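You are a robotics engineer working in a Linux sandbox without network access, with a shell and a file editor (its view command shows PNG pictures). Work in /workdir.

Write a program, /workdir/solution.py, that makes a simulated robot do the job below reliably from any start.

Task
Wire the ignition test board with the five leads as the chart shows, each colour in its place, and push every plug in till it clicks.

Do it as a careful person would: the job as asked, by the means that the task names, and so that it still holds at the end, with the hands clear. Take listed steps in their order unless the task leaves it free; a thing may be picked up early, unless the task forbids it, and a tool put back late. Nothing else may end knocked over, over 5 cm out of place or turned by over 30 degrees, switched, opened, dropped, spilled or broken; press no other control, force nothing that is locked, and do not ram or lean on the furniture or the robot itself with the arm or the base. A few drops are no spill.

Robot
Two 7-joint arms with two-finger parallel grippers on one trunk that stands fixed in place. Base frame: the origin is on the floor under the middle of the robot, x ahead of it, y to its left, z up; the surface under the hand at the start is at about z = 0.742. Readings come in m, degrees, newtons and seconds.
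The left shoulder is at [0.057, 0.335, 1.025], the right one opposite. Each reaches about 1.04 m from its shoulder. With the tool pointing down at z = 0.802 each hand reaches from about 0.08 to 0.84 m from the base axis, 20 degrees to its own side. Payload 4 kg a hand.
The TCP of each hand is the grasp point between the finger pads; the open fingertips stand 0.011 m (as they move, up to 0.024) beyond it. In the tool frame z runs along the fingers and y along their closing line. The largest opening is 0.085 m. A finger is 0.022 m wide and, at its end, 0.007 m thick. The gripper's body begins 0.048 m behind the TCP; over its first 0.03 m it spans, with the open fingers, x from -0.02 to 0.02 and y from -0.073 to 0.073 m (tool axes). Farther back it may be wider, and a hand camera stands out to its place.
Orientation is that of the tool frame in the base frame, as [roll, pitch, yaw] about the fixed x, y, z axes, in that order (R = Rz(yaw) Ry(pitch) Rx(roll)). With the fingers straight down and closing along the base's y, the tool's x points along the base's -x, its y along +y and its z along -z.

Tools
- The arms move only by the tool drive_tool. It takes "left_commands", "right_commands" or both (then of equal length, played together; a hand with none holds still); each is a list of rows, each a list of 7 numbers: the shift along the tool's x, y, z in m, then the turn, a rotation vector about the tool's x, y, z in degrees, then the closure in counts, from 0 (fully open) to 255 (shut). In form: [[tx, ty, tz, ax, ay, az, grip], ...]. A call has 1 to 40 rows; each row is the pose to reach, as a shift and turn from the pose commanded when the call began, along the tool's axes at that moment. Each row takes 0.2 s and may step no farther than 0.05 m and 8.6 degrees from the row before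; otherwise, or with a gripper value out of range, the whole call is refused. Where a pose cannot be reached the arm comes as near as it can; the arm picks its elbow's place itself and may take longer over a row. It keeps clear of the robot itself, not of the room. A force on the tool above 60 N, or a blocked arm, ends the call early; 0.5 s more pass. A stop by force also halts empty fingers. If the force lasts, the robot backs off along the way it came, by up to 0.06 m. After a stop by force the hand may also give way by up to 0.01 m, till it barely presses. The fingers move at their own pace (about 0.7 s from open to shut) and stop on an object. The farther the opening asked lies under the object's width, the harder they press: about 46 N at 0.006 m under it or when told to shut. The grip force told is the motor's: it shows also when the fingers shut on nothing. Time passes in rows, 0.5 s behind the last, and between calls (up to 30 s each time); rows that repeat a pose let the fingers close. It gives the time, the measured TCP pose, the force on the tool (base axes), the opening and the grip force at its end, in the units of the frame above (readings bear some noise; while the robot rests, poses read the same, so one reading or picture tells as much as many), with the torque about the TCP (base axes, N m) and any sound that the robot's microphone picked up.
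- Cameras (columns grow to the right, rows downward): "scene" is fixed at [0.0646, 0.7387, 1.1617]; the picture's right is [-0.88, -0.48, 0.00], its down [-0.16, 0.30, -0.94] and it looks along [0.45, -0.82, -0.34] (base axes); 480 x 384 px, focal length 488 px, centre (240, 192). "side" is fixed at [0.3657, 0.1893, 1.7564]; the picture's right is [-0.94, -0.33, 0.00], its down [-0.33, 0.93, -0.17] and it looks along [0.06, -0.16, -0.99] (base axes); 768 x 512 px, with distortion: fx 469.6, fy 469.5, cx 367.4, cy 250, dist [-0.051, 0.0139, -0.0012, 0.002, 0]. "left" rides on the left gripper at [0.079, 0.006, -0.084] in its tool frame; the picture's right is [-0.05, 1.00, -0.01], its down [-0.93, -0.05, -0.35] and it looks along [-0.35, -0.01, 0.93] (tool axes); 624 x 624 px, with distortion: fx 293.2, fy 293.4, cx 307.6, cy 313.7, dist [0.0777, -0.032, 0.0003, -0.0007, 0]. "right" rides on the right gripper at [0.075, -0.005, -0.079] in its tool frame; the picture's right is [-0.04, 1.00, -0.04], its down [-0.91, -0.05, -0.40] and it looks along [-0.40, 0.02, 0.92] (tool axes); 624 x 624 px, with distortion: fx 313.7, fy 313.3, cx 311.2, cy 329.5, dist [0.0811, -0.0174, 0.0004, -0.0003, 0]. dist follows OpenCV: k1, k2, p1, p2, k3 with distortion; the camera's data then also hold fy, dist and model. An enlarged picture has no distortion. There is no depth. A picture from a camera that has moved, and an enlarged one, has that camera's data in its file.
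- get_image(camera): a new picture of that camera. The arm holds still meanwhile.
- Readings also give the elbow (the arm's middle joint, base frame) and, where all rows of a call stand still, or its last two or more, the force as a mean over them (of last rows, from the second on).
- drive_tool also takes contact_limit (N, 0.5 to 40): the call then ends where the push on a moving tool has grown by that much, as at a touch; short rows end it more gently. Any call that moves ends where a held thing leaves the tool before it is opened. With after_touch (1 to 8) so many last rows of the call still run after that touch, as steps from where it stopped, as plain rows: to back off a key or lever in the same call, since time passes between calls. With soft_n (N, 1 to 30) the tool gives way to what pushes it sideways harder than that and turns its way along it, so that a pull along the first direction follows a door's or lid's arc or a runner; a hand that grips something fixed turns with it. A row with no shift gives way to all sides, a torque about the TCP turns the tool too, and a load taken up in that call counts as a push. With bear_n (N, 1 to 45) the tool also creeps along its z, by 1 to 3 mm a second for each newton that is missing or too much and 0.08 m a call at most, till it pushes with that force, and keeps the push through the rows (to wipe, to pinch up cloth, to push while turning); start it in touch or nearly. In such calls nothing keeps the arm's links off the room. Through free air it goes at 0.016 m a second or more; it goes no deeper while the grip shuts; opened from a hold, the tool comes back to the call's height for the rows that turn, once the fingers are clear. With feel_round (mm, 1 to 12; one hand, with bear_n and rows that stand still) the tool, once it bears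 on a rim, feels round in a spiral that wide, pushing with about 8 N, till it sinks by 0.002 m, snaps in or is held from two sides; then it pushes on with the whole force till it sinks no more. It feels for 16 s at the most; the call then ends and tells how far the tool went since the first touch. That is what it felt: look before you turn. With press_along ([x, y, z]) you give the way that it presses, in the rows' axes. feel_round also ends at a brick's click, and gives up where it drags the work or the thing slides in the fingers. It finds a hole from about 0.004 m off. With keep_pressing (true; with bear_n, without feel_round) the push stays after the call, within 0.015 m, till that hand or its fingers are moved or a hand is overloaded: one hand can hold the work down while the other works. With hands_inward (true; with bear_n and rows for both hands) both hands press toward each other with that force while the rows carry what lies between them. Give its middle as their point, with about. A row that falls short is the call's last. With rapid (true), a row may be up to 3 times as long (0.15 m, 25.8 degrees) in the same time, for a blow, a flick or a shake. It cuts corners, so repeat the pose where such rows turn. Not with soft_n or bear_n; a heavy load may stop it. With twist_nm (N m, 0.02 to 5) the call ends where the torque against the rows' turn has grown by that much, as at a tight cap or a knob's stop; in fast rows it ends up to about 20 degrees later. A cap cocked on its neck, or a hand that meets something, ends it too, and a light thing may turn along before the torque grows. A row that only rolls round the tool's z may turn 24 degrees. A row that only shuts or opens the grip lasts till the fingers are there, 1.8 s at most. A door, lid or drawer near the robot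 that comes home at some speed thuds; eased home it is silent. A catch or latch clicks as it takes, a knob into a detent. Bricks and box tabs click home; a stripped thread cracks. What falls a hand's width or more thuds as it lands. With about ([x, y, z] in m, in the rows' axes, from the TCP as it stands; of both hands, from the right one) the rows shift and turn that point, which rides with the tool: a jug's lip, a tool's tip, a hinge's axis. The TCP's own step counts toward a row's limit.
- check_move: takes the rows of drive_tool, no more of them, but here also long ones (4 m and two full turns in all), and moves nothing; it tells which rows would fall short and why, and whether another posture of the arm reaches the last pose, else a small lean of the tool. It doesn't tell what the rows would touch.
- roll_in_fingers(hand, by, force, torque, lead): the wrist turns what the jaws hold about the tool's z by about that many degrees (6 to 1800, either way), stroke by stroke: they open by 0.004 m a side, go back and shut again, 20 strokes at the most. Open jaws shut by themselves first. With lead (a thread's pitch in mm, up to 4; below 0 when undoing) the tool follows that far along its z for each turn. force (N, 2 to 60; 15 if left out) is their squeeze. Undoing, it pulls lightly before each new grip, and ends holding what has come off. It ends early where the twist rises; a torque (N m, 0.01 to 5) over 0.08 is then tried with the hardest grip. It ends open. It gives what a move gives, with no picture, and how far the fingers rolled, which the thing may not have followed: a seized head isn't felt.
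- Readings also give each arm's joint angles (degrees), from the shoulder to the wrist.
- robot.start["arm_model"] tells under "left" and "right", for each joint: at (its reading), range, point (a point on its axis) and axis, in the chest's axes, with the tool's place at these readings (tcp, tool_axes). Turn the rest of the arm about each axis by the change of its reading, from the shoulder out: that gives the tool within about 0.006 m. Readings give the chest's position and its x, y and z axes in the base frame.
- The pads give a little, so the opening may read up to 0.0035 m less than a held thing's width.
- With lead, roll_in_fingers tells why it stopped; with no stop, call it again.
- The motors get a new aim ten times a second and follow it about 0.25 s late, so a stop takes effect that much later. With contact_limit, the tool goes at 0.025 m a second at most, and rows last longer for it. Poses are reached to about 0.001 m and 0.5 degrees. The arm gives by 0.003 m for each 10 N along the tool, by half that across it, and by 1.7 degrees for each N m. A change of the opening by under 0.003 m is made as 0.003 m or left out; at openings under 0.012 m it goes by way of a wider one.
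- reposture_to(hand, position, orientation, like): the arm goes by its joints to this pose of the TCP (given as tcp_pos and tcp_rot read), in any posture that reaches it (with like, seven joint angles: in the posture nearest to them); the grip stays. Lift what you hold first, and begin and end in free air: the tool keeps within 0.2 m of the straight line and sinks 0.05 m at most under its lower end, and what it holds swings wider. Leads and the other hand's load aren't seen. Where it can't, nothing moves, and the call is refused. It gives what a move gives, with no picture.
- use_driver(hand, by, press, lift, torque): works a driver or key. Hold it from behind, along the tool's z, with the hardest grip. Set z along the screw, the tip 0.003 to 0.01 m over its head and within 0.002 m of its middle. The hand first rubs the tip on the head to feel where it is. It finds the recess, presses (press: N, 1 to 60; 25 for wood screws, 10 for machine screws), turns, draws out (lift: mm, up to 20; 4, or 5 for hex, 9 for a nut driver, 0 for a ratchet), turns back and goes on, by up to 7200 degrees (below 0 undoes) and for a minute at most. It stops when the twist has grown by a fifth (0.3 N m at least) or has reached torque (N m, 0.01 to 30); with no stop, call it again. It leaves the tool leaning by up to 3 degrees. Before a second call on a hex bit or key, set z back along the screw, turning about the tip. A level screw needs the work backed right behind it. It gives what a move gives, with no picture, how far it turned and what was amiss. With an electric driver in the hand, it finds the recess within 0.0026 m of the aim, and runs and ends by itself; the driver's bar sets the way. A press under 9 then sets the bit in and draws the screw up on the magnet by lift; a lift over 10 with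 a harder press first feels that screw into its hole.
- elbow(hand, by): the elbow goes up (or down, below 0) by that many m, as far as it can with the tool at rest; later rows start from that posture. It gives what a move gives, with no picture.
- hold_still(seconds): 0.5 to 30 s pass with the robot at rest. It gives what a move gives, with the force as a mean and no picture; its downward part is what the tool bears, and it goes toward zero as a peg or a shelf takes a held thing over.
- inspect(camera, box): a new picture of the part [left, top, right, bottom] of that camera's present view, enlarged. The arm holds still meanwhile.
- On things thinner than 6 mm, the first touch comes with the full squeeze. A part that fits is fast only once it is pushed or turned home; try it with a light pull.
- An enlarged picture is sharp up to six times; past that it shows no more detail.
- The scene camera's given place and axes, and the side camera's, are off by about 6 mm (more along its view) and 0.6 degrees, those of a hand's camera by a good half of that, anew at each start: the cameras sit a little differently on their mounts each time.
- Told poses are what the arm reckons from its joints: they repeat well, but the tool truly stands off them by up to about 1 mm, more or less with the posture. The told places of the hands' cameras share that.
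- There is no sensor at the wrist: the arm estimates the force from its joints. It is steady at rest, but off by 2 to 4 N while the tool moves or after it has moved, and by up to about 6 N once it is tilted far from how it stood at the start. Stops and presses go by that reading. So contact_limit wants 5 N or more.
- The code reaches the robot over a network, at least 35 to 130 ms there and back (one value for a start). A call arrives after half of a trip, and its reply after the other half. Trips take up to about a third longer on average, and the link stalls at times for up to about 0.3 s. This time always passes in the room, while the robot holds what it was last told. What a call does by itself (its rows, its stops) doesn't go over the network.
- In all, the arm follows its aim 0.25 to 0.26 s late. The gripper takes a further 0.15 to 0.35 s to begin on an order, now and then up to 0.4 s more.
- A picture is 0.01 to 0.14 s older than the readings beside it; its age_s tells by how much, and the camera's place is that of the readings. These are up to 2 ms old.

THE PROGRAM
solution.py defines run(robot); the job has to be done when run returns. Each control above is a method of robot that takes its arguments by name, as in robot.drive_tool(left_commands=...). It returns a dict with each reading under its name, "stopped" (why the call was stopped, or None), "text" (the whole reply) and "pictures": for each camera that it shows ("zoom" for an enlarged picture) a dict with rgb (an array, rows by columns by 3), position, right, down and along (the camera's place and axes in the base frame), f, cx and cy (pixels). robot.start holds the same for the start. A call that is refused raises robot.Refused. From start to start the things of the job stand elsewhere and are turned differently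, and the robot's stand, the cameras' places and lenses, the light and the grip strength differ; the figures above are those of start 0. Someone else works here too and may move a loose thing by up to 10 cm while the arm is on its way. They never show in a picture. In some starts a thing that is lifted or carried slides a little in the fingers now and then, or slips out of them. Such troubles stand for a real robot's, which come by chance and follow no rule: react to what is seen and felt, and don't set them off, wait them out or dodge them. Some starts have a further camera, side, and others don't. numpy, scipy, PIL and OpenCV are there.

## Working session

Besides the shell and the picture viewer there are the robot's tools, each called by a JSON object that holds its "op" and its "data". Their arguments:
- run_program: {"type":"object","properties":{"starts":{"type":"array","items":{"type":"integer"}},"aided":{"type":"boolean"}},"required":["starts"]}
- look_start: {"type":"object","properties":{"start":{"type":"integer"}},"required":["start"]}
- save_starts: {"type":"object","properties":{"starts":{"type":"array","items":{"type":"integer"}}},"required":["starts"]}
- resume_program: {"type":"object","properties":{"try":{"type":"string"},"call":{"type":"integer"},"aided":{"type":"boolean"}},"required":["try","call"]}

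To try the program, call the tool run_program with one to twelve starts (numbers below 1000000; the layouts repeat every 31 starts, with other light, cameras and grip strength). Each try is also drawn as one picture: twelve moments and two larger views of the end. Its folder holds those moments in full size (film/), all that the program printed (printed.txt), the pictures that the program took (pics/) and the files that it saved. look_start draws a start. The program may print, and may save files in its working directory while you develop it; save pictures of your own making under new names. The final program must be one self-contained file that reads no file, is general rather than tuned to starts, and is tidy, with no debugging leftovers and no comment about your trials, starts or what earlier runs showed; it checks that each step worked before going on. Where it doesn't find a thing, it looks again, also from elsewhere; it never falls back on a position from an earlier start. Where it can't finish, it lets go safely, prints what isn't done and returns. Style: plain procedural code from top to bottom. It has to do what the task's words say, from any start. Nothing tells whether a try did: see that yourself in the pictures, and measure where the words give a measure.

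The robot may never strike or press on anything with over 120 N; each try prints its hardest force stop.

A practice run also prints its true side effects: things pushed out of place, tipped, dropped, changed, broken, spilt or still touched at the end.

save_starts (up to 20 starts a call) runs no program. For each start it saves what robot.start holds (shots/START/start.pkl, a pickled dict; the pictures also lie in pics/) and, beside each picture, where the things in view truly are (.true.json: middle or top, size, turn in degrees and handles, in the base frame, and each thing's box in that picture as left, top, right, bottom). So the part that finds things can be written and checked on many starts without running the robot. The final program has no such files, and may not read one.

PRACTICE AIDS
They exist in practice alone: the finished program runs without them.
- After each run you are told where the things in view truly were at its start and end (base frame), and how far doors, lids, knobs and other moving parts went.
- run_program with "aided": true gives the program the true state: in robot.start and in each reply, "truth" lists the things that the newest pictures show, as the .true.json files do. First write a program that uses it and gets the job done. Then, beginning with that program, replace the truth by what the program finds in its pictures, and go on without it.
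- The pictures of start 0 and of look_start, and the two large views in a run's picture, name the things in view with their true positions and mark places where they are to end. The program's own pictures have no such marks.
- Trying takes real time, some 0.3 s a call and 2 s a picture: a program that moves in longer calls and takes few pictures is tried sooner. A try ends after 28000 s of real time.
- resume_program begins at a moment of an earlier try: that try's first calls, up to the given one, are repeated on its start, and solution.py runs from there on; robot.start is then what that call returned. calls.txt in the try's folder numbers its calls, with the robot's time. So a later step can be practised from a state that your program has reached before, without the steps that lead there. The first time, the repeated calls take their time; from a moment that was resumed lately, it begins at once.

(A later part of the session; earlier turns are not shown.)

```bash
cd /workdir && wc -l src/*.py && cat build.sh test.sh t/lim.py && cat src/00_head.py src/10_motion.py src/20_camera.py
```

```text
   46 src/00_head.py
  184 src/10_motion.py
  139 src/20_camera.py
  193 src/30_board.py
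  338 src/40_leads.py
  414 src/50_grip.py
  299 src/60_insert.py
  178 src/90_main.py
 1791 total
#!/bin/bash
# ./build.sh dev|final
cd /workdir
if [ "$1" = final ]; then cat src/*.py | grep -v '#DEV$' > solution.py; else cat src/*.py dev/wrap.py > solution.py; fi
cat src/*.py dev/wrap.py > dev/sol.py
python3 -m py_compile solution.py
python3 dev/names.py solution.py
#!/bin/bash
# ./test.sh t/x.py : solution = src + test main + wrap
cd /workdir; cat src/*.py $1 dev/wrap.py > solution.py; cat src/*.py dev/wrap.py > dev/sol.py; python3 -m py_compile solution.py
python3 dev/names.py solution.py


_work = work_on
def work_on(job, colour):
    _DBG['n'] = _DBG.get('n', 0) + 1
    if _DBG['n'] > LIMIT: raise StopIteration
    _work(job, colour)
_wire = wire
def wire(job):
    try: _wire(job)
    except StopIteration: log('LIMIT')
LIMIT = 26
"""Wire the ignition test board as its chart shows.

The hand cameras find the row of sockets, are calibrated on it and read the chart. Each plug
is then measured from several sides, gripped across its body, lined up with its socket and
pushed in, step by step, till it clicks. Plugs that can't be gripped are first drawn clear.
"""
import itertools

import cv2
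import numpy as np
from scipy import ndimage
from scipy.optimize import least_squares
from scipy.spatial import cKDTree
from scipy.spatial.transform import Rotation

SIDES = {"left": 1.0, "right": -1.0}
OTHER = {"left": "right", "right": "left"}
UP = np.array([0.0, 0.0, 1.0])
HUES = {"red": 2.0, "orange": 25.0, "yellow": 49.0, "green": 124.0, "blue": 221.0}
COLOURS = list(HUES)

# Shapes in metres at nominal size; the true size follows from the sockets' spacing.
SOCKETS = np.array([260, 190, 120, 80, 40, 0, -40, -95, -135, -190, -230]) / 1000
SOCKET_HEIGHT = 0.030
BODY_HALF, BODY_RADIUS, BODY_ROUND = 0.013, 0.006, 0.002
PIN_LENGTH, PIN_RADIUS = 0.015, 0.0018
PAST_RIM = 0.0045
TAIL_LENGTH, TAIL_RADII = 0.010, (0.0042, 0.003)
CORD_RADIUS, HANGING_LENGTH = 0.0018, 0.435
ROUGH_TABLE_Z = 0.742
# The case and the five parts on it, in the board's frame: (from, to).
BOARD_BOXES = np.array([[[0, -265, -900], [120, 316, 66]], [[46, -264, -900], [112, -156, 160]],
                        [[60, -135, -900], [100, -95, 100]], [[42, -3, -900], [107, 83, 93]],
                        [[68, 163, -900], [92, 217, 93]], [[41, 240, -900], [100, 283, 118]]]) / 1000
CASE, UNIT = 0, 3
CHART_FOOT = 0.14

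# The robot.
FINGERTIP, PAD_HALF, PAD_THICK = 0.024, 0.011, 0.007
WRIST_TO_TCP, WRIST_REACH = 0.31, 0.722
ARM_STIFFNESS, HOLD_SLOPE = 1800, 55
PAD_EDGES = np.array([[[11, 44.22, -25], [11, 44.22, 3]], [[11, 49.26, -25], [11, 49.26, 3]],
                      [[11, 42.65, -25], [11, 42.65, 3]], [[-11, 42.65, -25], [-11, 42.65, 3]],
                      [[11, 45, -26.6], [11, 48.5, -26.6]], [[10, 42.65, -26.6], [-10, 42.65, -26.6]],
                      [[3, 42.65, 10.86], [-3, 42.65, 10.86]]]) / 1000
POSTURE = [-35, 30, -55, 100, -145, -60, -40]


# ---------------------------------------------------------------- moving

def heading(yaw, pitch=0.0):
    yaw, pitch = np.radians(yaw), np.radians(pitch)
    return np.array([np.cos(yaw) * np.cos(pitch), np.sin(yaw) * np.cos(pitch), np.sin(pitch)])


def wrap(angle):
    return (angle + 180.0) % 360.0 - 180.0


def yaw_of(direction):
    return np.degrees(np.arctan2(direction[1], direction[0]))


def frame(yaw, pitch=0.0, roll=0.0):
    """Axes with x along the heading (pitch raises it), y to its left and z up."""
    return Rotation.from_euler("ZYX", [yaw, -pitch, roll], degrees=True).as_matrix()


def tool_axes(yaw, tilt):
    """Fingers down and closing across the heading; the hand leans back by tilt."""
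    return frame(yaw, tilt) @ np.diag([-1.0, 1.0, -1.0])


def axes_between(first, second, part):
    """The tool's axes part of the way, turning by way of straight ahead rather than the shortest way."""
    angles = np.array([[yaw_of(-axes[:, 0]), np.degrees(np.arcsin(-axes[2, 0]))] for axes in (first, second)])
    return tool_axes(*(angles[0] + part * (angles[1] - angles[0])))


def turn_between(first, second):
    return Rotation.from_matrix(first.T @ second).as_rotvec(degrees=True)


def pose_of(job, hand):
    reading = job["reading"]
    axes = Rotation.from_euler("xyz", reading[hand + "_tcp_rot"], degrees=True).as_matrix()
    return np.array(reading[hand + "_tcp_pos"], float), axes


def force_of(job, hand):
    return np.array(job["reading"][hand + "_contact_force"], float)


def row_to(origin, pose, grip):
    shift = origin[1].T @ (pose[0] - origin[0])
    return [*shift.tolist(), *turn_between(origin[1], pose[1]).tolist(), grip]


def drive(job, hand, poses, step=0.04, **options):
    """Go through the poses on straight lines. False if the arm was stopped."""
    path = [job["aim"][hand]]
    for point, axes in poses:
        begin, begin_axes = path[-1]
        turn = turn_between(begin_axes, axes)
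        count = int(np.ceil(max(np.linalg.norm(point - begin) / step, np.linalg.norm(turn) / 8, 1)))
        for part in np.arange(1, count + 1) / count:
            turned = Rotation.from_rotvec(turn * part, degrees=True).as_matrix()
            path.append((begin + (point - begin) * part, begin_axes @ turned))
    for first in range(1, len(path), 40):
        piece = path[first:first + 40]
        rows = [row_to(job["aim"][hand], pose, job["grip"][hand]) for pose in piece]
        job["reading"] = job["robot"].drive_tool(**{hand + "_commands": rows}, **options)
        job["heard"] += str(job["reading"].get("heard", ""))
        if job["reading"]["stopped"]:
            job["aim"][hand] = pose_of(job, hand)
            return False
        job["aim"][hand] = piece[-1]
    return True


def is_at(job, hand, pose):
    point, axes = pose_of(job, hand)
    return (np.linalg.norm(point - pose[0]) < 0.004
            and np.linalg.norm(turn_between(axes, pose[1])) < 1.5)


def move(job, hand, poses, step=0.04, **options):
    """A drive through free air. False if the hand didn't arrive."""
    for way in (poses, poses[-1:]):
        if not drive(job, hand, way, step, **options):
            return False
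        if is_at(job, hand, poses[-1]):
            return True
        job["aim"][hand] = pose_of(job, hand)
    return False


def trim(job, hand, point, offset, within):
    """Correct the hand's place till the tool's point at offset stands at point."""
    for _ in range(3):
        tcp, axes = pose_of(job, hand)
        error = point - tcp - axes @ offset
        if np.linalg.norm(error) < within:
            return
        drive(job, hand, [(job["aim"][hand][0] + 0.8 * error, job["aim"][hand][1])])


def closure(opening):
    return int(np.clip(np.interp(opening, [0, 0.0215, 0.0353, 0.085], [255, 190, 150, 0]), 0, 255))


def set_opening(job, hand, opening):
    job["grip"][hand] = closure(opening)
    drive(job, hand, [job["aim"][hand]] * 2)
    return job["reading"][hand + "_width"]


def stretch(job, hand, pose):
    """How far the wrist is from the shoulder."""
    return np.linalg.norm(pose[0] - WRIST_TO_TCP * pose[1][:, 2] - job["shoulder"][hand])


def can_follow(job, hand, poses):
    rows = [row_to(job["aim"][hand], pose, job["grip"][hand]) for pose in poses]
    try:
        return "fall short" not in job["robot"].check_move(**{hand + "_commands": rows})["text"]
    except job["robot"].Refused:
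        return False


def rest_pose(hand):
    return np.array([0.44, 0.42 * SIDES[hand], ROUGH_TABLE_Z + 0.28]), tool_axes(0, 0)


def reset_posture(job, hand):
    """Take the posture with the wrist turned over, which lets the hand turn far both ways."""
    for x, y, z in ((0.44, 0.36, 0.30), (0.38, 0.30, 0.34), (0.48, 0.25, 0.34)):
        try:
            job["reading"] = job["robot"].reposture_to(
                hand=hand, position=[x, y * SIDES[hand], ROUGH_TABLE_Z + z],
                orientation=[180, 0, 180], like=POSTURE)
        except job["robot"].Refused:
            continue
        job["aim"][hand] = pose_of(job, hand)
        return True
    return False


def is_cramped(job, hand):
    joints = job["reading"][hand + "_joint angles"]
    return joints[1] < 3 or not -140 < joints[2] < 30 or joints[5] > 0


def within_reach(job, hand, pose):
    """The pose, drawn toward the shoulder as far as the arm's length asks."""
    point, axes = pose
    while stretch(job, hand, (point, axes)) > WRIST_REACH - 0.005:
        point = point - 0.002 * heading(yaw_of(point - job["shoulder"][hand]))
    return point, axes


def raised(job, hand, pose, height):
    return within_reach(job, hand, (np.maximum(pose[0], [-9, -9, height]), pose[1]))


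def travel(job, hand, pose):
    """Bring the empty hand to a pose, over all that stands on the table."""
    clear = ROUGH_TABLE_Z + 0.215
    if stretch(job, hand, pose) > WRIST_REACH:
        return False
    for again in (True, False):
        way = [raised(job, hand, job["aim"][hand], clear), raised(job, hand, pose, clear), pose]
        yaws = [yaw_of(-axes[:, 0]) for _, axes in way[:2]]
        if abs(yaws[0] - yaws[1]) > 120:
            way.insert(1, ((way[0][0] + way[1][0]) / 2, tool_axes(np.mean(yaws), 0)))
        if not is_cramped(job, hand) and can_follow(job, hand, way) and move(job, hand, way):
            return True
        if again:
            move(job, hand, [raised(job, hand, job["aim"][hand], clear + 0.05)])
            reset_posture(job, hand)
    log('travel failed', hand, pose[0])  #DEV
    return False


def rest(job, hand):
    if not is_at(job, hand, rest_pose(hand)):
        travel(job, hand, rest_pose(hand))
        if job["reading"][hand + "_joint angles"][2] < -95:
            reset_posture(job, hand)
            move(job, hand, [rest_pose(hand)])


# ---------------------------------------------------------------- pictures

def place_camera(view, correction):
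    """Set the view's pose from the told one and the correction of the camera's mount."""
    position, axes = view["told"]
    view["position"] = position + correction[:3] @ axes
    view["axes"] = Rotation.from_rotvec(correction[3:6]).as_matrix() @ axes


def look(job, hand, box=None):
    """A picture of a hand's camera, or an enlarged part of it."""
    if box is None:
        picture = job["robot"].get_image(camera=hand)["pictures"][hand]
    else:
        picture = job["robot"].inspect(camera=hand, box=[int(v) for v in box])["pictures"]["zoom"]
    return as_view(job, hand, picture)


def as_view(job, hand, picture):
    left, _, right = np.linalg.svd(np.array([picture["right"], picture["down"], picture["along"]]))
    view = {"hand": hand, "rgb": np.asarray(picture["rgb"]),
            "told": (np.array(picture["position"], float), left @ right),
            "focal": np.array([picture["f"], picture.get("fy", picture["f"])]),
            "centre": np.array([picture["cx"], picture["cy"]]) - 0.5,
            "dist": np.array(picture.get("dist", np.zeros(5)), float)}
    place_camera(view, job["correction"][hand])
    view["tool"] = pose_of(job, hand)
    view["opening"] = job["reading"][hand + "_width"]
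    return view


def project(view, points):
    local = (np.asarray(points) - view["position"]) @ view["axes"].T
    depth = np.maximum(local[..., 2], 1e-4)
    x, y = local[..., 0] / depth, local[..., 1] / depth
    k1, k2, p1, p2 = view["dist"][:4]
    r2 = np.minimum(x * x + y * y, 2.5)
    grow = 1 + k1 * r2 + k2 * r2 * r2
    bent = np.stack([x * grow + 2 * p1 * x * y + p2 * (r2 + 2 * x * x),
                     y * grow + 2 * p2 * x * y + p1 * (r2 + 2 * y * y)], -1)
    return bent * view["focal"] + view["centre"]


def on_plane(view, pixels, point, normal):
    """Where the pixels' rays meet a plane."""
    flat = (np.reshape(pixels, (-1, 1, 2)) - view["centre"]) / view["focal"]
    if len(flat):
        flat = cv2.undistortPoints(flat, np.eye(3), view["dist"])
    rays = np.c_[flat.reshape(-1, 2), np.ones(len(flat))] @ view["axes"]
    return view["position"] + rays * ((point - view["position"]) @ normal / (rays @ normal))[:, None]


def pixels_per_metre(view, point):
    return view["focal"][0] / max((point - view["position"]) @ view["axes"][2], 0.02)


def look_at(job, hand, point, radius):
    """An enlarged picture of what lies within radius of a point."""
    view = dict(job["camera"][hand])
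    tcp, axes = pose_of(job, hand)
    view["told"] = tcp + axes @ view["mount"][0], view["mount"][1] @ axes.T
    place_camera(view, job["correction"][hand])
    size = min(view["rgb"].shape[:2])
    half = int(np.clip(radius * pixels_per_metre(view, point), size / 12, size / 2))
    middle = np.clip(project(view, point), half, size - half).astype(int)
    return look(job, hand, [*(middle - half), *(middle + half)])


def pick_pixels(image, pixels, outside):
    """The image's values at the nearest pixels."""
    x, y = np.moveaxis(np.rint(np.clip(pixels, -5, 5000)).astype(int), -1, 0)
    inside = (x >= 0) & (y >= 0) & (x < image.shape[1]) & (y < image.shape[0])
    return np.where(inside, image[y * inside, x * inside], outside)


def disc(size):
    return cv2.getStructuringElement(cv2.MORPH_ELLIPSE, (int(size) | 1,) * 2)


def nearest_colour(hue):
    return np.argmin([np.abs(wrap(hue - middle)) for middle in HUES.values()], axis=0)


def sample(image, pixels):
    return cv2.remap(image, pixels.astype(np.float32), None, cv2.INTER_CUBIC, borderMode=cv2.BORDER_REPLICATE)


def pad_edges(view, side):
    """Points along the edges of an open finger's pad, and the way across each in the picture."""
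    tcp, axes = view["tool"]
    points = tcp + np.linspace(PAD_EDGES[:, 0], PAD_EDGES[:, 1], 12, axis=1) * [1, side, 1] @ axes.T
    along = np.gradient(project(view, points), axis=1)
    return points, along[..., ::-1] * [1, -1] / np.linalg.norm(along, axis=-1, keepdims=True)


def calibrate(job, hand):
    """Find how the camera truly sits on the hand, by the pads of the open fingers."""
    tcp, axes = pose_of(job, hand)
    job["correction"][hand] = np.zeros(6)
    views = {side: look_at(job, hand, tcp + axes @ [0.004, side * 0.046, -0.008], 0.032) for side in (-1, 1)}
    shifts = np.mgrid[-11:11.1:0.4, -11:11.1:0.4, -15:15.1:1.0].reshape(3, -1).T / 1000
    scores = np.zeros(len(shifts))
    for side, view in views.items():
        view["smooth"] = cv2.GaussianBlur(view["rgb"].astype(np.float32), (0, 0), 1.0) + 8
        down, right = np.gradient(np.log(view["smooth"]), axis=(0, 1))
        for points, across in zip(*pad_edges(view, side)):
            edge = np.tanh(np.abs(right * across[0, 0] + down * across[0, 1]).max(2) / 0.04)
            edge = cv2.GaussianBlur(edge, (0, 0), 2.5)
            for point in points[1::3]:
                scores += pick_pixels(edge, project(view, point - shifts @ view["axes"]), 0.1)
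    spread = np.repeat([0.004, 0.007], 3)
    correction = np.r_[shifts[scores.argmax()], 0, 0, 0]
    for span in (7, 6, 4, 3):
        found = []
        steps = np.arange(-span - 1, span + 1.01, 0.1)
        for side, view in views.items():
            place_camera(view, correction)
            points, across = (part.reshape(-1, part.shape[-1]) for part in pad_edges(view, side))
            pixels = project(view, points)
            profile = sample(view["smooth"], pixels[:, None] + steps[:, None] * across[:, None])
            change = np.linalg.norm(profile[:, 20:] - profile[:, :-20], axis=-1) / profile.mean((1, 2))[:, None]
            offset = steps[10:-10][change.argmax(1)]
            good = (change.max(1) > 0.06) & (np.abs(offset) < span - 0.05)
            found.append((view, points[good], (pixels + offset[:, None] * across)[good], across[good]))

        def errors(values):
            misses = []
            for view, points, pixels, across in found:
                place_camera(view, values * spread)
                misses.append(((project(view, points) - pixels) * across).sum(1) * 5 / span)
            return np.concatenate([values, *misses])

        fit = least_squares(errors, correction / spread, loss="cauchy")
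        correction = fit.x * spread
    job["correction"][hand] = correction
    log('calibrated', hand, correction * 1000, (np.abs(fit.fun[6:]) < 1).sum())  #DEV
    return (np.abs(fit.fun[6:]) < 1).sum() > 110
```

```bash
cd /workdir && cat src/40_leads.py
```

```text
# ---------------------------------------------------------------- seeing the leads
# A plug is {"colour": index, "pose": [x, y, z, yaw, pitch, roll]}: its body's middle and the
# way its pin points. In a view's labels, values under 0 are no lead:

TABLE, ELSE, UNSEEN = -1, -2, -3


def tint(rgb):
    red, green, blue = np.moveaxis(np.log(rgb + 8), -1, 0)
    return np.stack([red - green, blue - (red + green) / 2], -1)


def label_colours(job, view):
    """Sort the pixels into the leads' colours; the warm ones are told from the wood beside them."""
    board = job["board"]
    rgb = view["smooth"] = cv2.GaussianBlur(view["rgb"].astype(np.float32), (0, 0), 0.8)
    hue, saturation, value = np.moveaxis(cv2.cvtColor(rgb, cv2.COLOR_RGB2HSV), -1, 0)
    view["hue"], view["chroma"] = hue, saturation * value
    tcp, axes = view["tool"]
    reach = np.interp(view["opening"], [0.03, 0.085], [FINGERTIP, 0.012]) + 0.002
    tips = [[PAD_HALF, side * (view["opening"] / 2 + PAD_THICK), reach] for side in (-1, 1)]
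    view["finger_row"] = project(view, tcp + tips @ axes.T)[:, 1].min()

    rows, columns = np.mgrid[4:rgb.shape[0]:8, 4:rgb.shape[1]:8].reshape(2, -1)
    spots = to_board(board, on_plane(view, np.c_[columns, rows], board[:3], UP))
    wood = ((rows < view["finger_row"]) & (np.abs(spots[:, 0] + 0.17) < 0.16) & (np.abs(spots[:, 1]) < 0.42)
            & (np.abs(wrap(hue[rows, columns] - 45)) < 55) & (saturation[rows, columns] > 0.1))
    if wood.sum() > 150:
        job["wood"] = np.median(rgb[rows[wood], columns[wood]], axis=0)
    wood = job["wood"]
    unlike = np.linalg.norm(tint(rgb) - tint(wood), axis=-1)
    warm = (unlike > 0.3) & (saturation > max(1.08 - wood.min() / wood.max(), 0.45))
    bright = value / wood.max()
    angle = wrap(hue)
    masks = [warm & (angle > -25) & (angle < 14.5) & (bright > 0.45),
             warm & (angle >= 14.5) & (angle < 36) & (bright > 1.05),
             warm & (angle >= 36) & (angle < 72) & (bright > 1.05),
             (hue > 97) & (hue < 165) & (saturation > 0.33) & (unlike > 0.3) & (bright > 0.35),
             (hue > 200) & (hue < 250) & (saturation > 0.45) & (bright > 0.45)]
    labels = np.where((unlike < 0.25) & (bright > 0.4), TABLE, ELSE).astype(np.int8)
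    cord = 2 * CORD_RADIUS * view["focal"][0] / (1.3 * (view["position"][2] - board[2]))
    for colour, mask in enumerate(masks):
        labels[cv2.morphologyEx(mask.astype(np.uint8), cv2.MORPH_OPEN, disc(min(cord / 3, 5))) > 0] = colour
    view["labels"] = labels
    return view


def labels_at(view, points):
    pixels = project(view, points)
    return np.where(pixels[..., 1] < view["finger_row"], pick_pixels(view["labels"], pixels, UNSEEN), UNSEEN)


def table_grid(board, low, high, cell):
    """Points on the table between two corners of the board's frame."""
    x, y = np.mgrid[low[0]:high[0]:cell, low[1]:high[1]:cell]
    return from_board(board, np.stack([x, y, 0 * x], -1))


def plug_stencil():
    """Points (mm) on and around a plug seen from above, and what its colour there counts."""
    groups = [(range(-11, 12, 2), (-4, 0, 4), 1.0), ((-15, -18, -21), (-2.3, 2.3), 0.25),
              ((-25, -28, -31), (0,), 0.15), (range(-12, 13, 4), (-10, 10), -0.35),
              ((17, 20, 23, 26), (-3, 0, 3), -0.4), ((-19, -23, -27), (-7, 7), -0.25)]
    return np.array([[x, y, weight / len(xs) / len(ys)] for xs, ys, weight in groups for x in xs for y in ys])


def spot_plugs(job, views, colours, low, high):
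    """Likely plugs in a part of the table, the likeliest first."""
    board, stencil = job["board"], plug_stencil()
    grid = table_grid(board, low, high, 0.001)
    yaws = np.arange(0, 360, 7.5)
    offsets = np.array([stencil[:, :2] @ frame(yaw)[:2, :2].T * board[4] for yaw in yaws])
    offsets = np.rint(offsets).astype(int)
    found = []
    for height in (0.006, 0.011, 0.017, 0.023, 0.030, 0.038):
        seen = np.array([labels_at(view, grid + height * board[4] * UP) for view in views])
        covered = ((seen >= 0) | (seen == UNSEEN)).all(0) & (seen >= 0).any(0)
        looks = np.maximum((seen != UNSEEN).sum(0), 1)
        for colour in colours:
            share = np.pad(covered * (0.3 + 0.7 * np.sqrt((seen == colour).sum(0) / looks)), 40)
            thick = cv2.blur(share, (9, 9))
            cells = 2 * np.argwhere(thick[::2, ::2] > 0.66)[:1500]
            if not len(cells):
                continue
            where = cells[:, None, None] + offsets
            scores = share[where[..., 0], where[..., 1]] @ stencil[:, 2]
            for cell, score in zip(cells - 40, scores):
                point = grid[tuple(cell)] + height * board[4] * UP
                found.append({"colour": colour, "score": score.max() - 2 * height,
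                              "pose": np.r_[point, wrap(yaws[score.argmax()] + board[3]), 0, 0]})
    plugs = []
    for plug in sorted(found, key=lambda plug: -plug["score"]):
        if plug["score"] > 0.6 and not any(overlap(plug, other) for other in plugs):
            plugs.append(plug)
    return plugs


def in_plug(pose, points):
    return (points - pose[:3]) @ frame(*pose[3:])


def from_plug(pose, local):
    return pose[:3] + np.asarray(local) @ frame(*pose[3:]).T


def overlap(plug, other):
    along, across, _ = np.abs((plug["pose"][:3] - other["pose"][:3]) @ frame(other["pose"][3]))
    return plug["colour"] == other["colour"] and along < 0.027 and across < 0.009


def plug_parts(size):
    """Body, tail and pin, each as the corners of a convex shape."""
    def ring(x, radius):
        return [[x, *(radius * heading(a)[:2])] for a in range(0, 360, 20)]

    octant = np.array([heading(a, b) for a in (0, 30, 60, 90) for b in (0, 30, 60)] + [UP])
    core = np.array([BODY_HALF, BODY_RADIUS, BODY_RADIUS]) - BODY_ROUND
    body = np.vstack([(core + BODY_ROUND * octant) * [a, b, c]
                      for a in (-1, 1) for b in (-1, 1) for c in (-1, 1)])
    tail = ring(-BODY_HALF, TAIL_RADII[0]) + ring(-BODY_HALF - TAIL_LENGTH, TAIL_RADII[1])
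    end = BODY_HALF + PIN_LENGTH
    pin = ring(BODY_HALF, PIN_RADIUS) + ring(end - 0.002, PIN_RADIUS) + ring(end, PIN_RADIUS / 2)
    return [size * np.array(part) for part in (body, tail, pin)]


def outline(view, pose, parts):
    """Points of the plug's outline in a view: (in the plug's frame, outward way, on the pin)."""
    hulls = []
    for part in parts:
        pixels = project(view, from_plug(pose, part)).astype(np.float32)
        order = cv2.convexHull(pixels, returnPoints=False)[:, 0]
        hulls.append((pixels[np.r_[order, order[0]]], part[np.r_[order, order[0]]]))
    millimetre = pixels_per_metre(view, pose[:3]) / 1000
    found = []
    for number, (pixels, points) in enumerate(hulls):
        sides = np.diff(pixels, axis=0)
        run = np.r_[0, np.cumsum(np.linalg.norm(sides, axis=1) + 1e-6)]
        for at in np.arange(0, run[-1], millimetre * (0.5 if number == 2 else 1)):
            k = np.searchsorted(run, at, "right") - 1
            share = (at - run[k]) / (run[k + 1] - run[k])
            pixel = (pixels[k] + share * sides[k]).tolist()
            if all(cv2.pointPolygonTest(hull[0], pixel, True) < -0.7 * millimetre
                   for other, hull in enumerate(hulls) if other != number):
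                outward = np.array([sides[k, 1], -sides[k, 0]]) / (run[k + 1] - run[k])
                found.append([*(points[k] + share * (points[k + 1] - points[k])), *outward, number == 2])
    found = np.reshape(found, (-1, 6))
    return found[:, :3], found[:, 3:5], found[:, 5] > 0


def colour_strength(view, colour):
    """How strongly each pixel shows a lead's colour."""
    if ("strength", colour) not in view:
        own = view["labels"] == colour
        middle = HUES[COLOURS[colour]]
        middle += np.median(wrap(view["hue"][own] - middle)) if own.any() else 0
        wide = 18 if colour < 3 else 55
        gate = np.clip(2 - 2 * np.abs(wrap(view["hue"] - middle)) / wide, 0, 1)
        level = np.median(view["chroma"][own]) if own.any() else 100
        view["strength", colour] = (view["chroma"] * gate / level).astype(np.float32)
    return view["strength", colour]


def behind_pads(view, points):
    """Which points a finger of the view's own hand hides or touches."""
    tcp, axes = view["tool"]
    eye, points = (view["position"] - tcp) @ axes, (points - tcp) @ axes
    way = points + np.linspace(0, 0.4, 25)[:, None, None] * (eye - points)
    return ((np.abs(way[..., 0]) < PAD_HALF + 0.001) & (way[..., 2] < FINGERTIP + 0.001)
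            & (np.abs(way[..., 1]) > view["opening"] / 2 - 0.0015)).any(0)


def find_edges(view, plug, parts, within):
    """For points of the outline, the edge in the picture near each: (points, pixels, outward)."""
    points, outward, on_pin = outline(view, plug["pose"], parts)
    shown = ~behind_pads(view, from_plug(plug["pose"], points))
    points, outward, on_pin = points[shown], outward[shown], on_pin[shown]
    if not len(points):
        return points, outward, outward, 0
    pixels = project(view, from_plug(plug["pose"], points))
    span = max(within * pixels_per_metre(view, plug["pose"][:3]), 2.5)
    steps = np.arange(-span - 1.5, span + 1.6, 0.25)
    where = (pixels[:, None] + steps[:, None] * outward[:, None]).astype(np.float32)
    strength = cv2.remap(colour_strength(view, plug["colour"]), where, None, cv2.INTER_LINEAR,
                         borderMode=cv2.BORDER_REPLICATE)
    rgb = cv2.remap(view["smooth"], where, None, cv2.INTER_LINEAR, borderMode=cv2.BORDER_REPLICATE)
    look_of = np.dstack([tint(rgb) * 2.5, np.log(rgb.mean(-1) + 8) * 0.5])
    fall = np.where(on_pin[:, None], np.linalg.norm(look_of[:, :-12] - look_of[:, 12:], axis=-1),
                    strength[:, :-12] - strength[:, 12:])
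    steps = steps[6:-6]
    best = (fall * (1 - 0.5 * (steps / span) ** 2)).argmax(1)
    good = (fall[np.arange(len(best)), best] > 0.12) & (best > 0) & (best < len(steps) - 1)
    edges = pixels + steps[best][:, None] * outward
    return points[good], edges[good], outward[good], len(points)


def fit_plug(job, views, plug, doubts, searches=(0.004, 0.0025, 0.0012, 0.0007), with_pin=True):
    """Fit the plug's outline to the pictures. doubts(pose) weighs what is known beforehand.

    The result's "support" is the share of the outline that lies on an edge.
    """
    parts = plug_parts(job["board"][4])[:3 if with_pin else 2]
    plug = dict(plug, support=0.0)
    for within in searches:
        edges = [(view, *find_edges(view, plug, parts, within)) for view in views]

        def misses(pose):
            return np.concatenate([((project(view, from_plug(pose, points)) - pixels) * outward).sum(1)
                                   / pixels_per_metre(view, pose[:3]) for view, points, pixels, outward, _ in edges])

        def errors(pose):
            miss = misses(pose) / (within / 4)
            return np.r_[np.sign(miss) * np.sqrt(np.log1p(miss ** 2)), doubts(pose)]

        if sum(len(edge[1]) for edge in edges) < 12:
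            return dict(plug, support=0.0)
        plug["pose"] = least_squares(errors, plug["pose"], x_scale=[0.001] * 3 + [3, 3, 10], max_nfev=15).x
        plug["support"] = (np.abs(misses(plug["pose"])) < 0.0004).sum() / sum(edge[4] for edge in edges)
    return plug


def fit_lying_plug(job, views, plug):
    """Fit a plug on the table, trying it both ways round, on a face and on an edge, level and then tipped."""
    best = {"support": -1}
    for swing, pitch in ((0, 0), (0, 22), (0, -22), (18, 10), (-18, 10)):
        for turn, roll in itertools.product((0, 180), (0, 45)):
            guess = plug["pose"] + [0, 0, 0, turn + swing, pitch, roll]
            fit = fit_plug(job, views, dict(plug, pose=guess), lambda pose: (pose - guess) / [1, 1, 0.004, 99, 7, 8])
            best = max(best, fit, key=lambda fit: fit["support"])
        if best["support"] > 0.72:
            break
    best["pose"][3] = wrap(best["pose"][3])
    return best


def lead_beads(job, views, low, high, cell):
    """The leads in a part of the table as balls: rows of x, y, z, radius, colour."""
    board = job["board"]
    heights = np.r_[CORD_RADIUS * board[4]:0.062:1.5 * cell]
    grid = table_grid(board, low, high, cell)
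    best = np.zeros((len(COLOURS), *grid.shape[:2], 3))
    for view in views:
        view["depth"] = sum(cv2.distanceTransform((view["labels"] == colour).astype(np.uint8), cv2.DIST_L2, 5)
                            for colour in range(len(COLOURS)))
    for height in heights:
        cells = np.argwhere(labels_at(views[0], grid + height * UP) != TABLE)
        points = grid[tuple(cells.T)] + height * UP
        seen = np.array([labels_at(view, points) for view in views])
        keep = ((seen >= 0) | (seen == UNSEEN)).all(0) & (seen >= 0).any(0)
        cells, points, seen = cells[keep], points[keep], seen[:, keep]
        room = np.array([pick_pixels(view["depth"], project(view, points), 0)
                         * ((points - view["position"]) @ view["axes"][2]) / view["focal"][0] for view in views])
        for colour in range(len(COLOURS)):
            count = (seen == colour).sum(0)
            radius = np.minimum(np.where(seen == colour, room, 1).min(0), height + 0.001)
            score = radius * (0.6 + 0.4 * count / len(views)) * (1 - 4 * height)
            better = (count >= (2 if height > 0.007 else 1)) & (score > best[(colour, *cells.T, 0)])
            better &= count + (seen == UNSEEN).sum(0) >= 2
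            best[(colour, *cells[better].T)] = np.c_[score, 0 * score + height, radius][better]
    beads = []
    for colour, layer in enumerate(best):
        score = layer[..., 0]
        ridge = (layer[..., 2] > 0.0009) & (score >= 0.8 * ndimage.maximum_filter(score, 3))
        beads.append(np.c_[grid[ridge] + layer[ridge, 1:2] * UP, layer[ridge, 2], np.full(ridge.sum(), colour)])
    return np.vstack(beads)


def trace_cord(beads, plug):
    """Follow a plug's cord from its body on: the points, and how far along each lies."""
    own = beads[beads[:, 4] == plug["colour"], :3]
    path = list(from_plug(plug["pose"], [[-0.015, 0, 0], [-0.019, 0, 0], [-0.023, 0, 0]]))
    while len(path) < 80 and len(own):
        ahead, aside, up = ((own - path[-1]) @ frame(yaw_of(path[-1] - path[-3]))).T
        cost = np.where((ahead > 0.0035) & (ahead < 0.026) & (np.abs(aside) < 0.0015 + 0.5 * ahead),
                        ahead + 2.5 * np.abs(aside) + 0.2 * np.abs(up), np.inf)
        if np.isinf(cost.min()):
            break
        near = own[np.linalg.norm(own[:, :2] - own[cost.argmin(), :2], axis=1) < 0.0025]
        path.append(np.r_[near[:, :2].mean(0), np.median(near[:, 2])])
    path = np.array(path)
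    path[:, 2] = ndimage.median_filter(path[:, 2], 5, mode="nearest")
    return path, 0.015 + np.r_[0, np.cumsum(np.linalg.norm(np.diff(path[:, :2], axis=0), axis=1))]


def overview(job, shift=(0, 0)):
    """Both cameras look down on the table before the board."""
    board = job["board"]
    for hand in sorted(SIDES, key=lambda hand: job["aim"][hand][0][2]):
        job["grip"][hand] = 0
        point = from_board(board, [shift[0] - 0.17, shift[1] + 0.025 + 0.17 * SIDES[hand], 0.29])
        travel(job, hand, within_reach(job, hand, (point, tool_axes(board[3], 6))))
    views = [label_colours(job, look(job, hand)) for hand in SIDES]
    low, high = (-0.42, -0.44), (0.0, 0.50)
    plugs, beads = spot_plugs(job, views, range(len(COLOURS)), low, high), lead_beads(job, views, low, high, 0.0015)
    for plug in plugs:
        plug["score"] += 4 * min(trace_cord(beads, plug)[1][-1], 0.1)
    job["scene"] = {"views": views, "plugs": plugs, "beads": beads}


def close_look(job, hand, point):
    """Three near pictures of a point; they also renew the scene's beads round it."""
    board, scene = job["board"], job["scene"]
    rest(job, OTHER[hand])
    job["grip"][hand] = 0
    views = []
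    for back, left, tilt in ((0.04, 0.11, 0), (0.04, -0.11, 0), (0.17, 0.0, 8)):
        axes = tool_axes(board[3], tilt)
        tcp = point + frame(board[3]) @ [-back, left * SIDES[hand], 0] - axes @ job["camera"][hand]["mount"][0]
        pose = within_reach(job, hand, (np.r_[max(tcp[0], 0.27), tcp[1], board[2] + 0.21], axes))
        if not (views and move(job, hand, [pose])):
            travel(job, hand, pose)
        views.append(label_colours(job, look_at(job, hand, point, 0.10)))
    spot = to_board(board, point)[:2]
    far = np.abs(to_board(board, scene["beads"][:, :3])[:, :2] - spot).max(1) > 0.075
    scene["beads"] = np.vstack([scene["beads"][far],
                                lead_beads(job, views, spot - 0.075, np.minimum(spot + 0.075, [0, 9]), 0.0008)])
    return views


def measure_plug(job, hand, plug):
    """The plug as it is seen from near, or None if it isn't there."""
    middle = plug["pose"][:3]
    views = close_look(job, hand, middle - 0.015 * heading(plug["pose"][3]))
    spot = to_board(job["board"], middle)[:2]
    near = [other for other in spot_plugs(job, views, [plug["colour"]], spot - 0.06, spot + 0.06)
            if np.linalg.norm(other["pose"][:2] - middle[:2]) < 0.03 and not is_seated(job, other)]
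    fits = [fit_lying_plug(job, views, other) for other in near[:3]]
    log('close', [(f['pose'], round(float(f['score']), 2), round(float(f['support']), 2)) for f in fits])  #DEV
    fits = [fit for fit in fits if fit["support"] > 0.35 and not is_seated(job, fit)]
    return max(fits, key=lambda fit: fit["support"] - 20 * np.linalg.norm(fit["pose"][:2] - middle[:2]), default=None)


def is_seated(job, plug):
    """Whether this is one of the plugs that have been pushed home."""
    into, left, up = to_board(job["board"], plug["pose"][:3])
    return any(colour == plug["colour"] and abs(left - SOCKETS[socket] * job["board"][4]) < 0.01
               and into + 0.8 * up > -0.02 for socket, colour in job["seated"].items())
```

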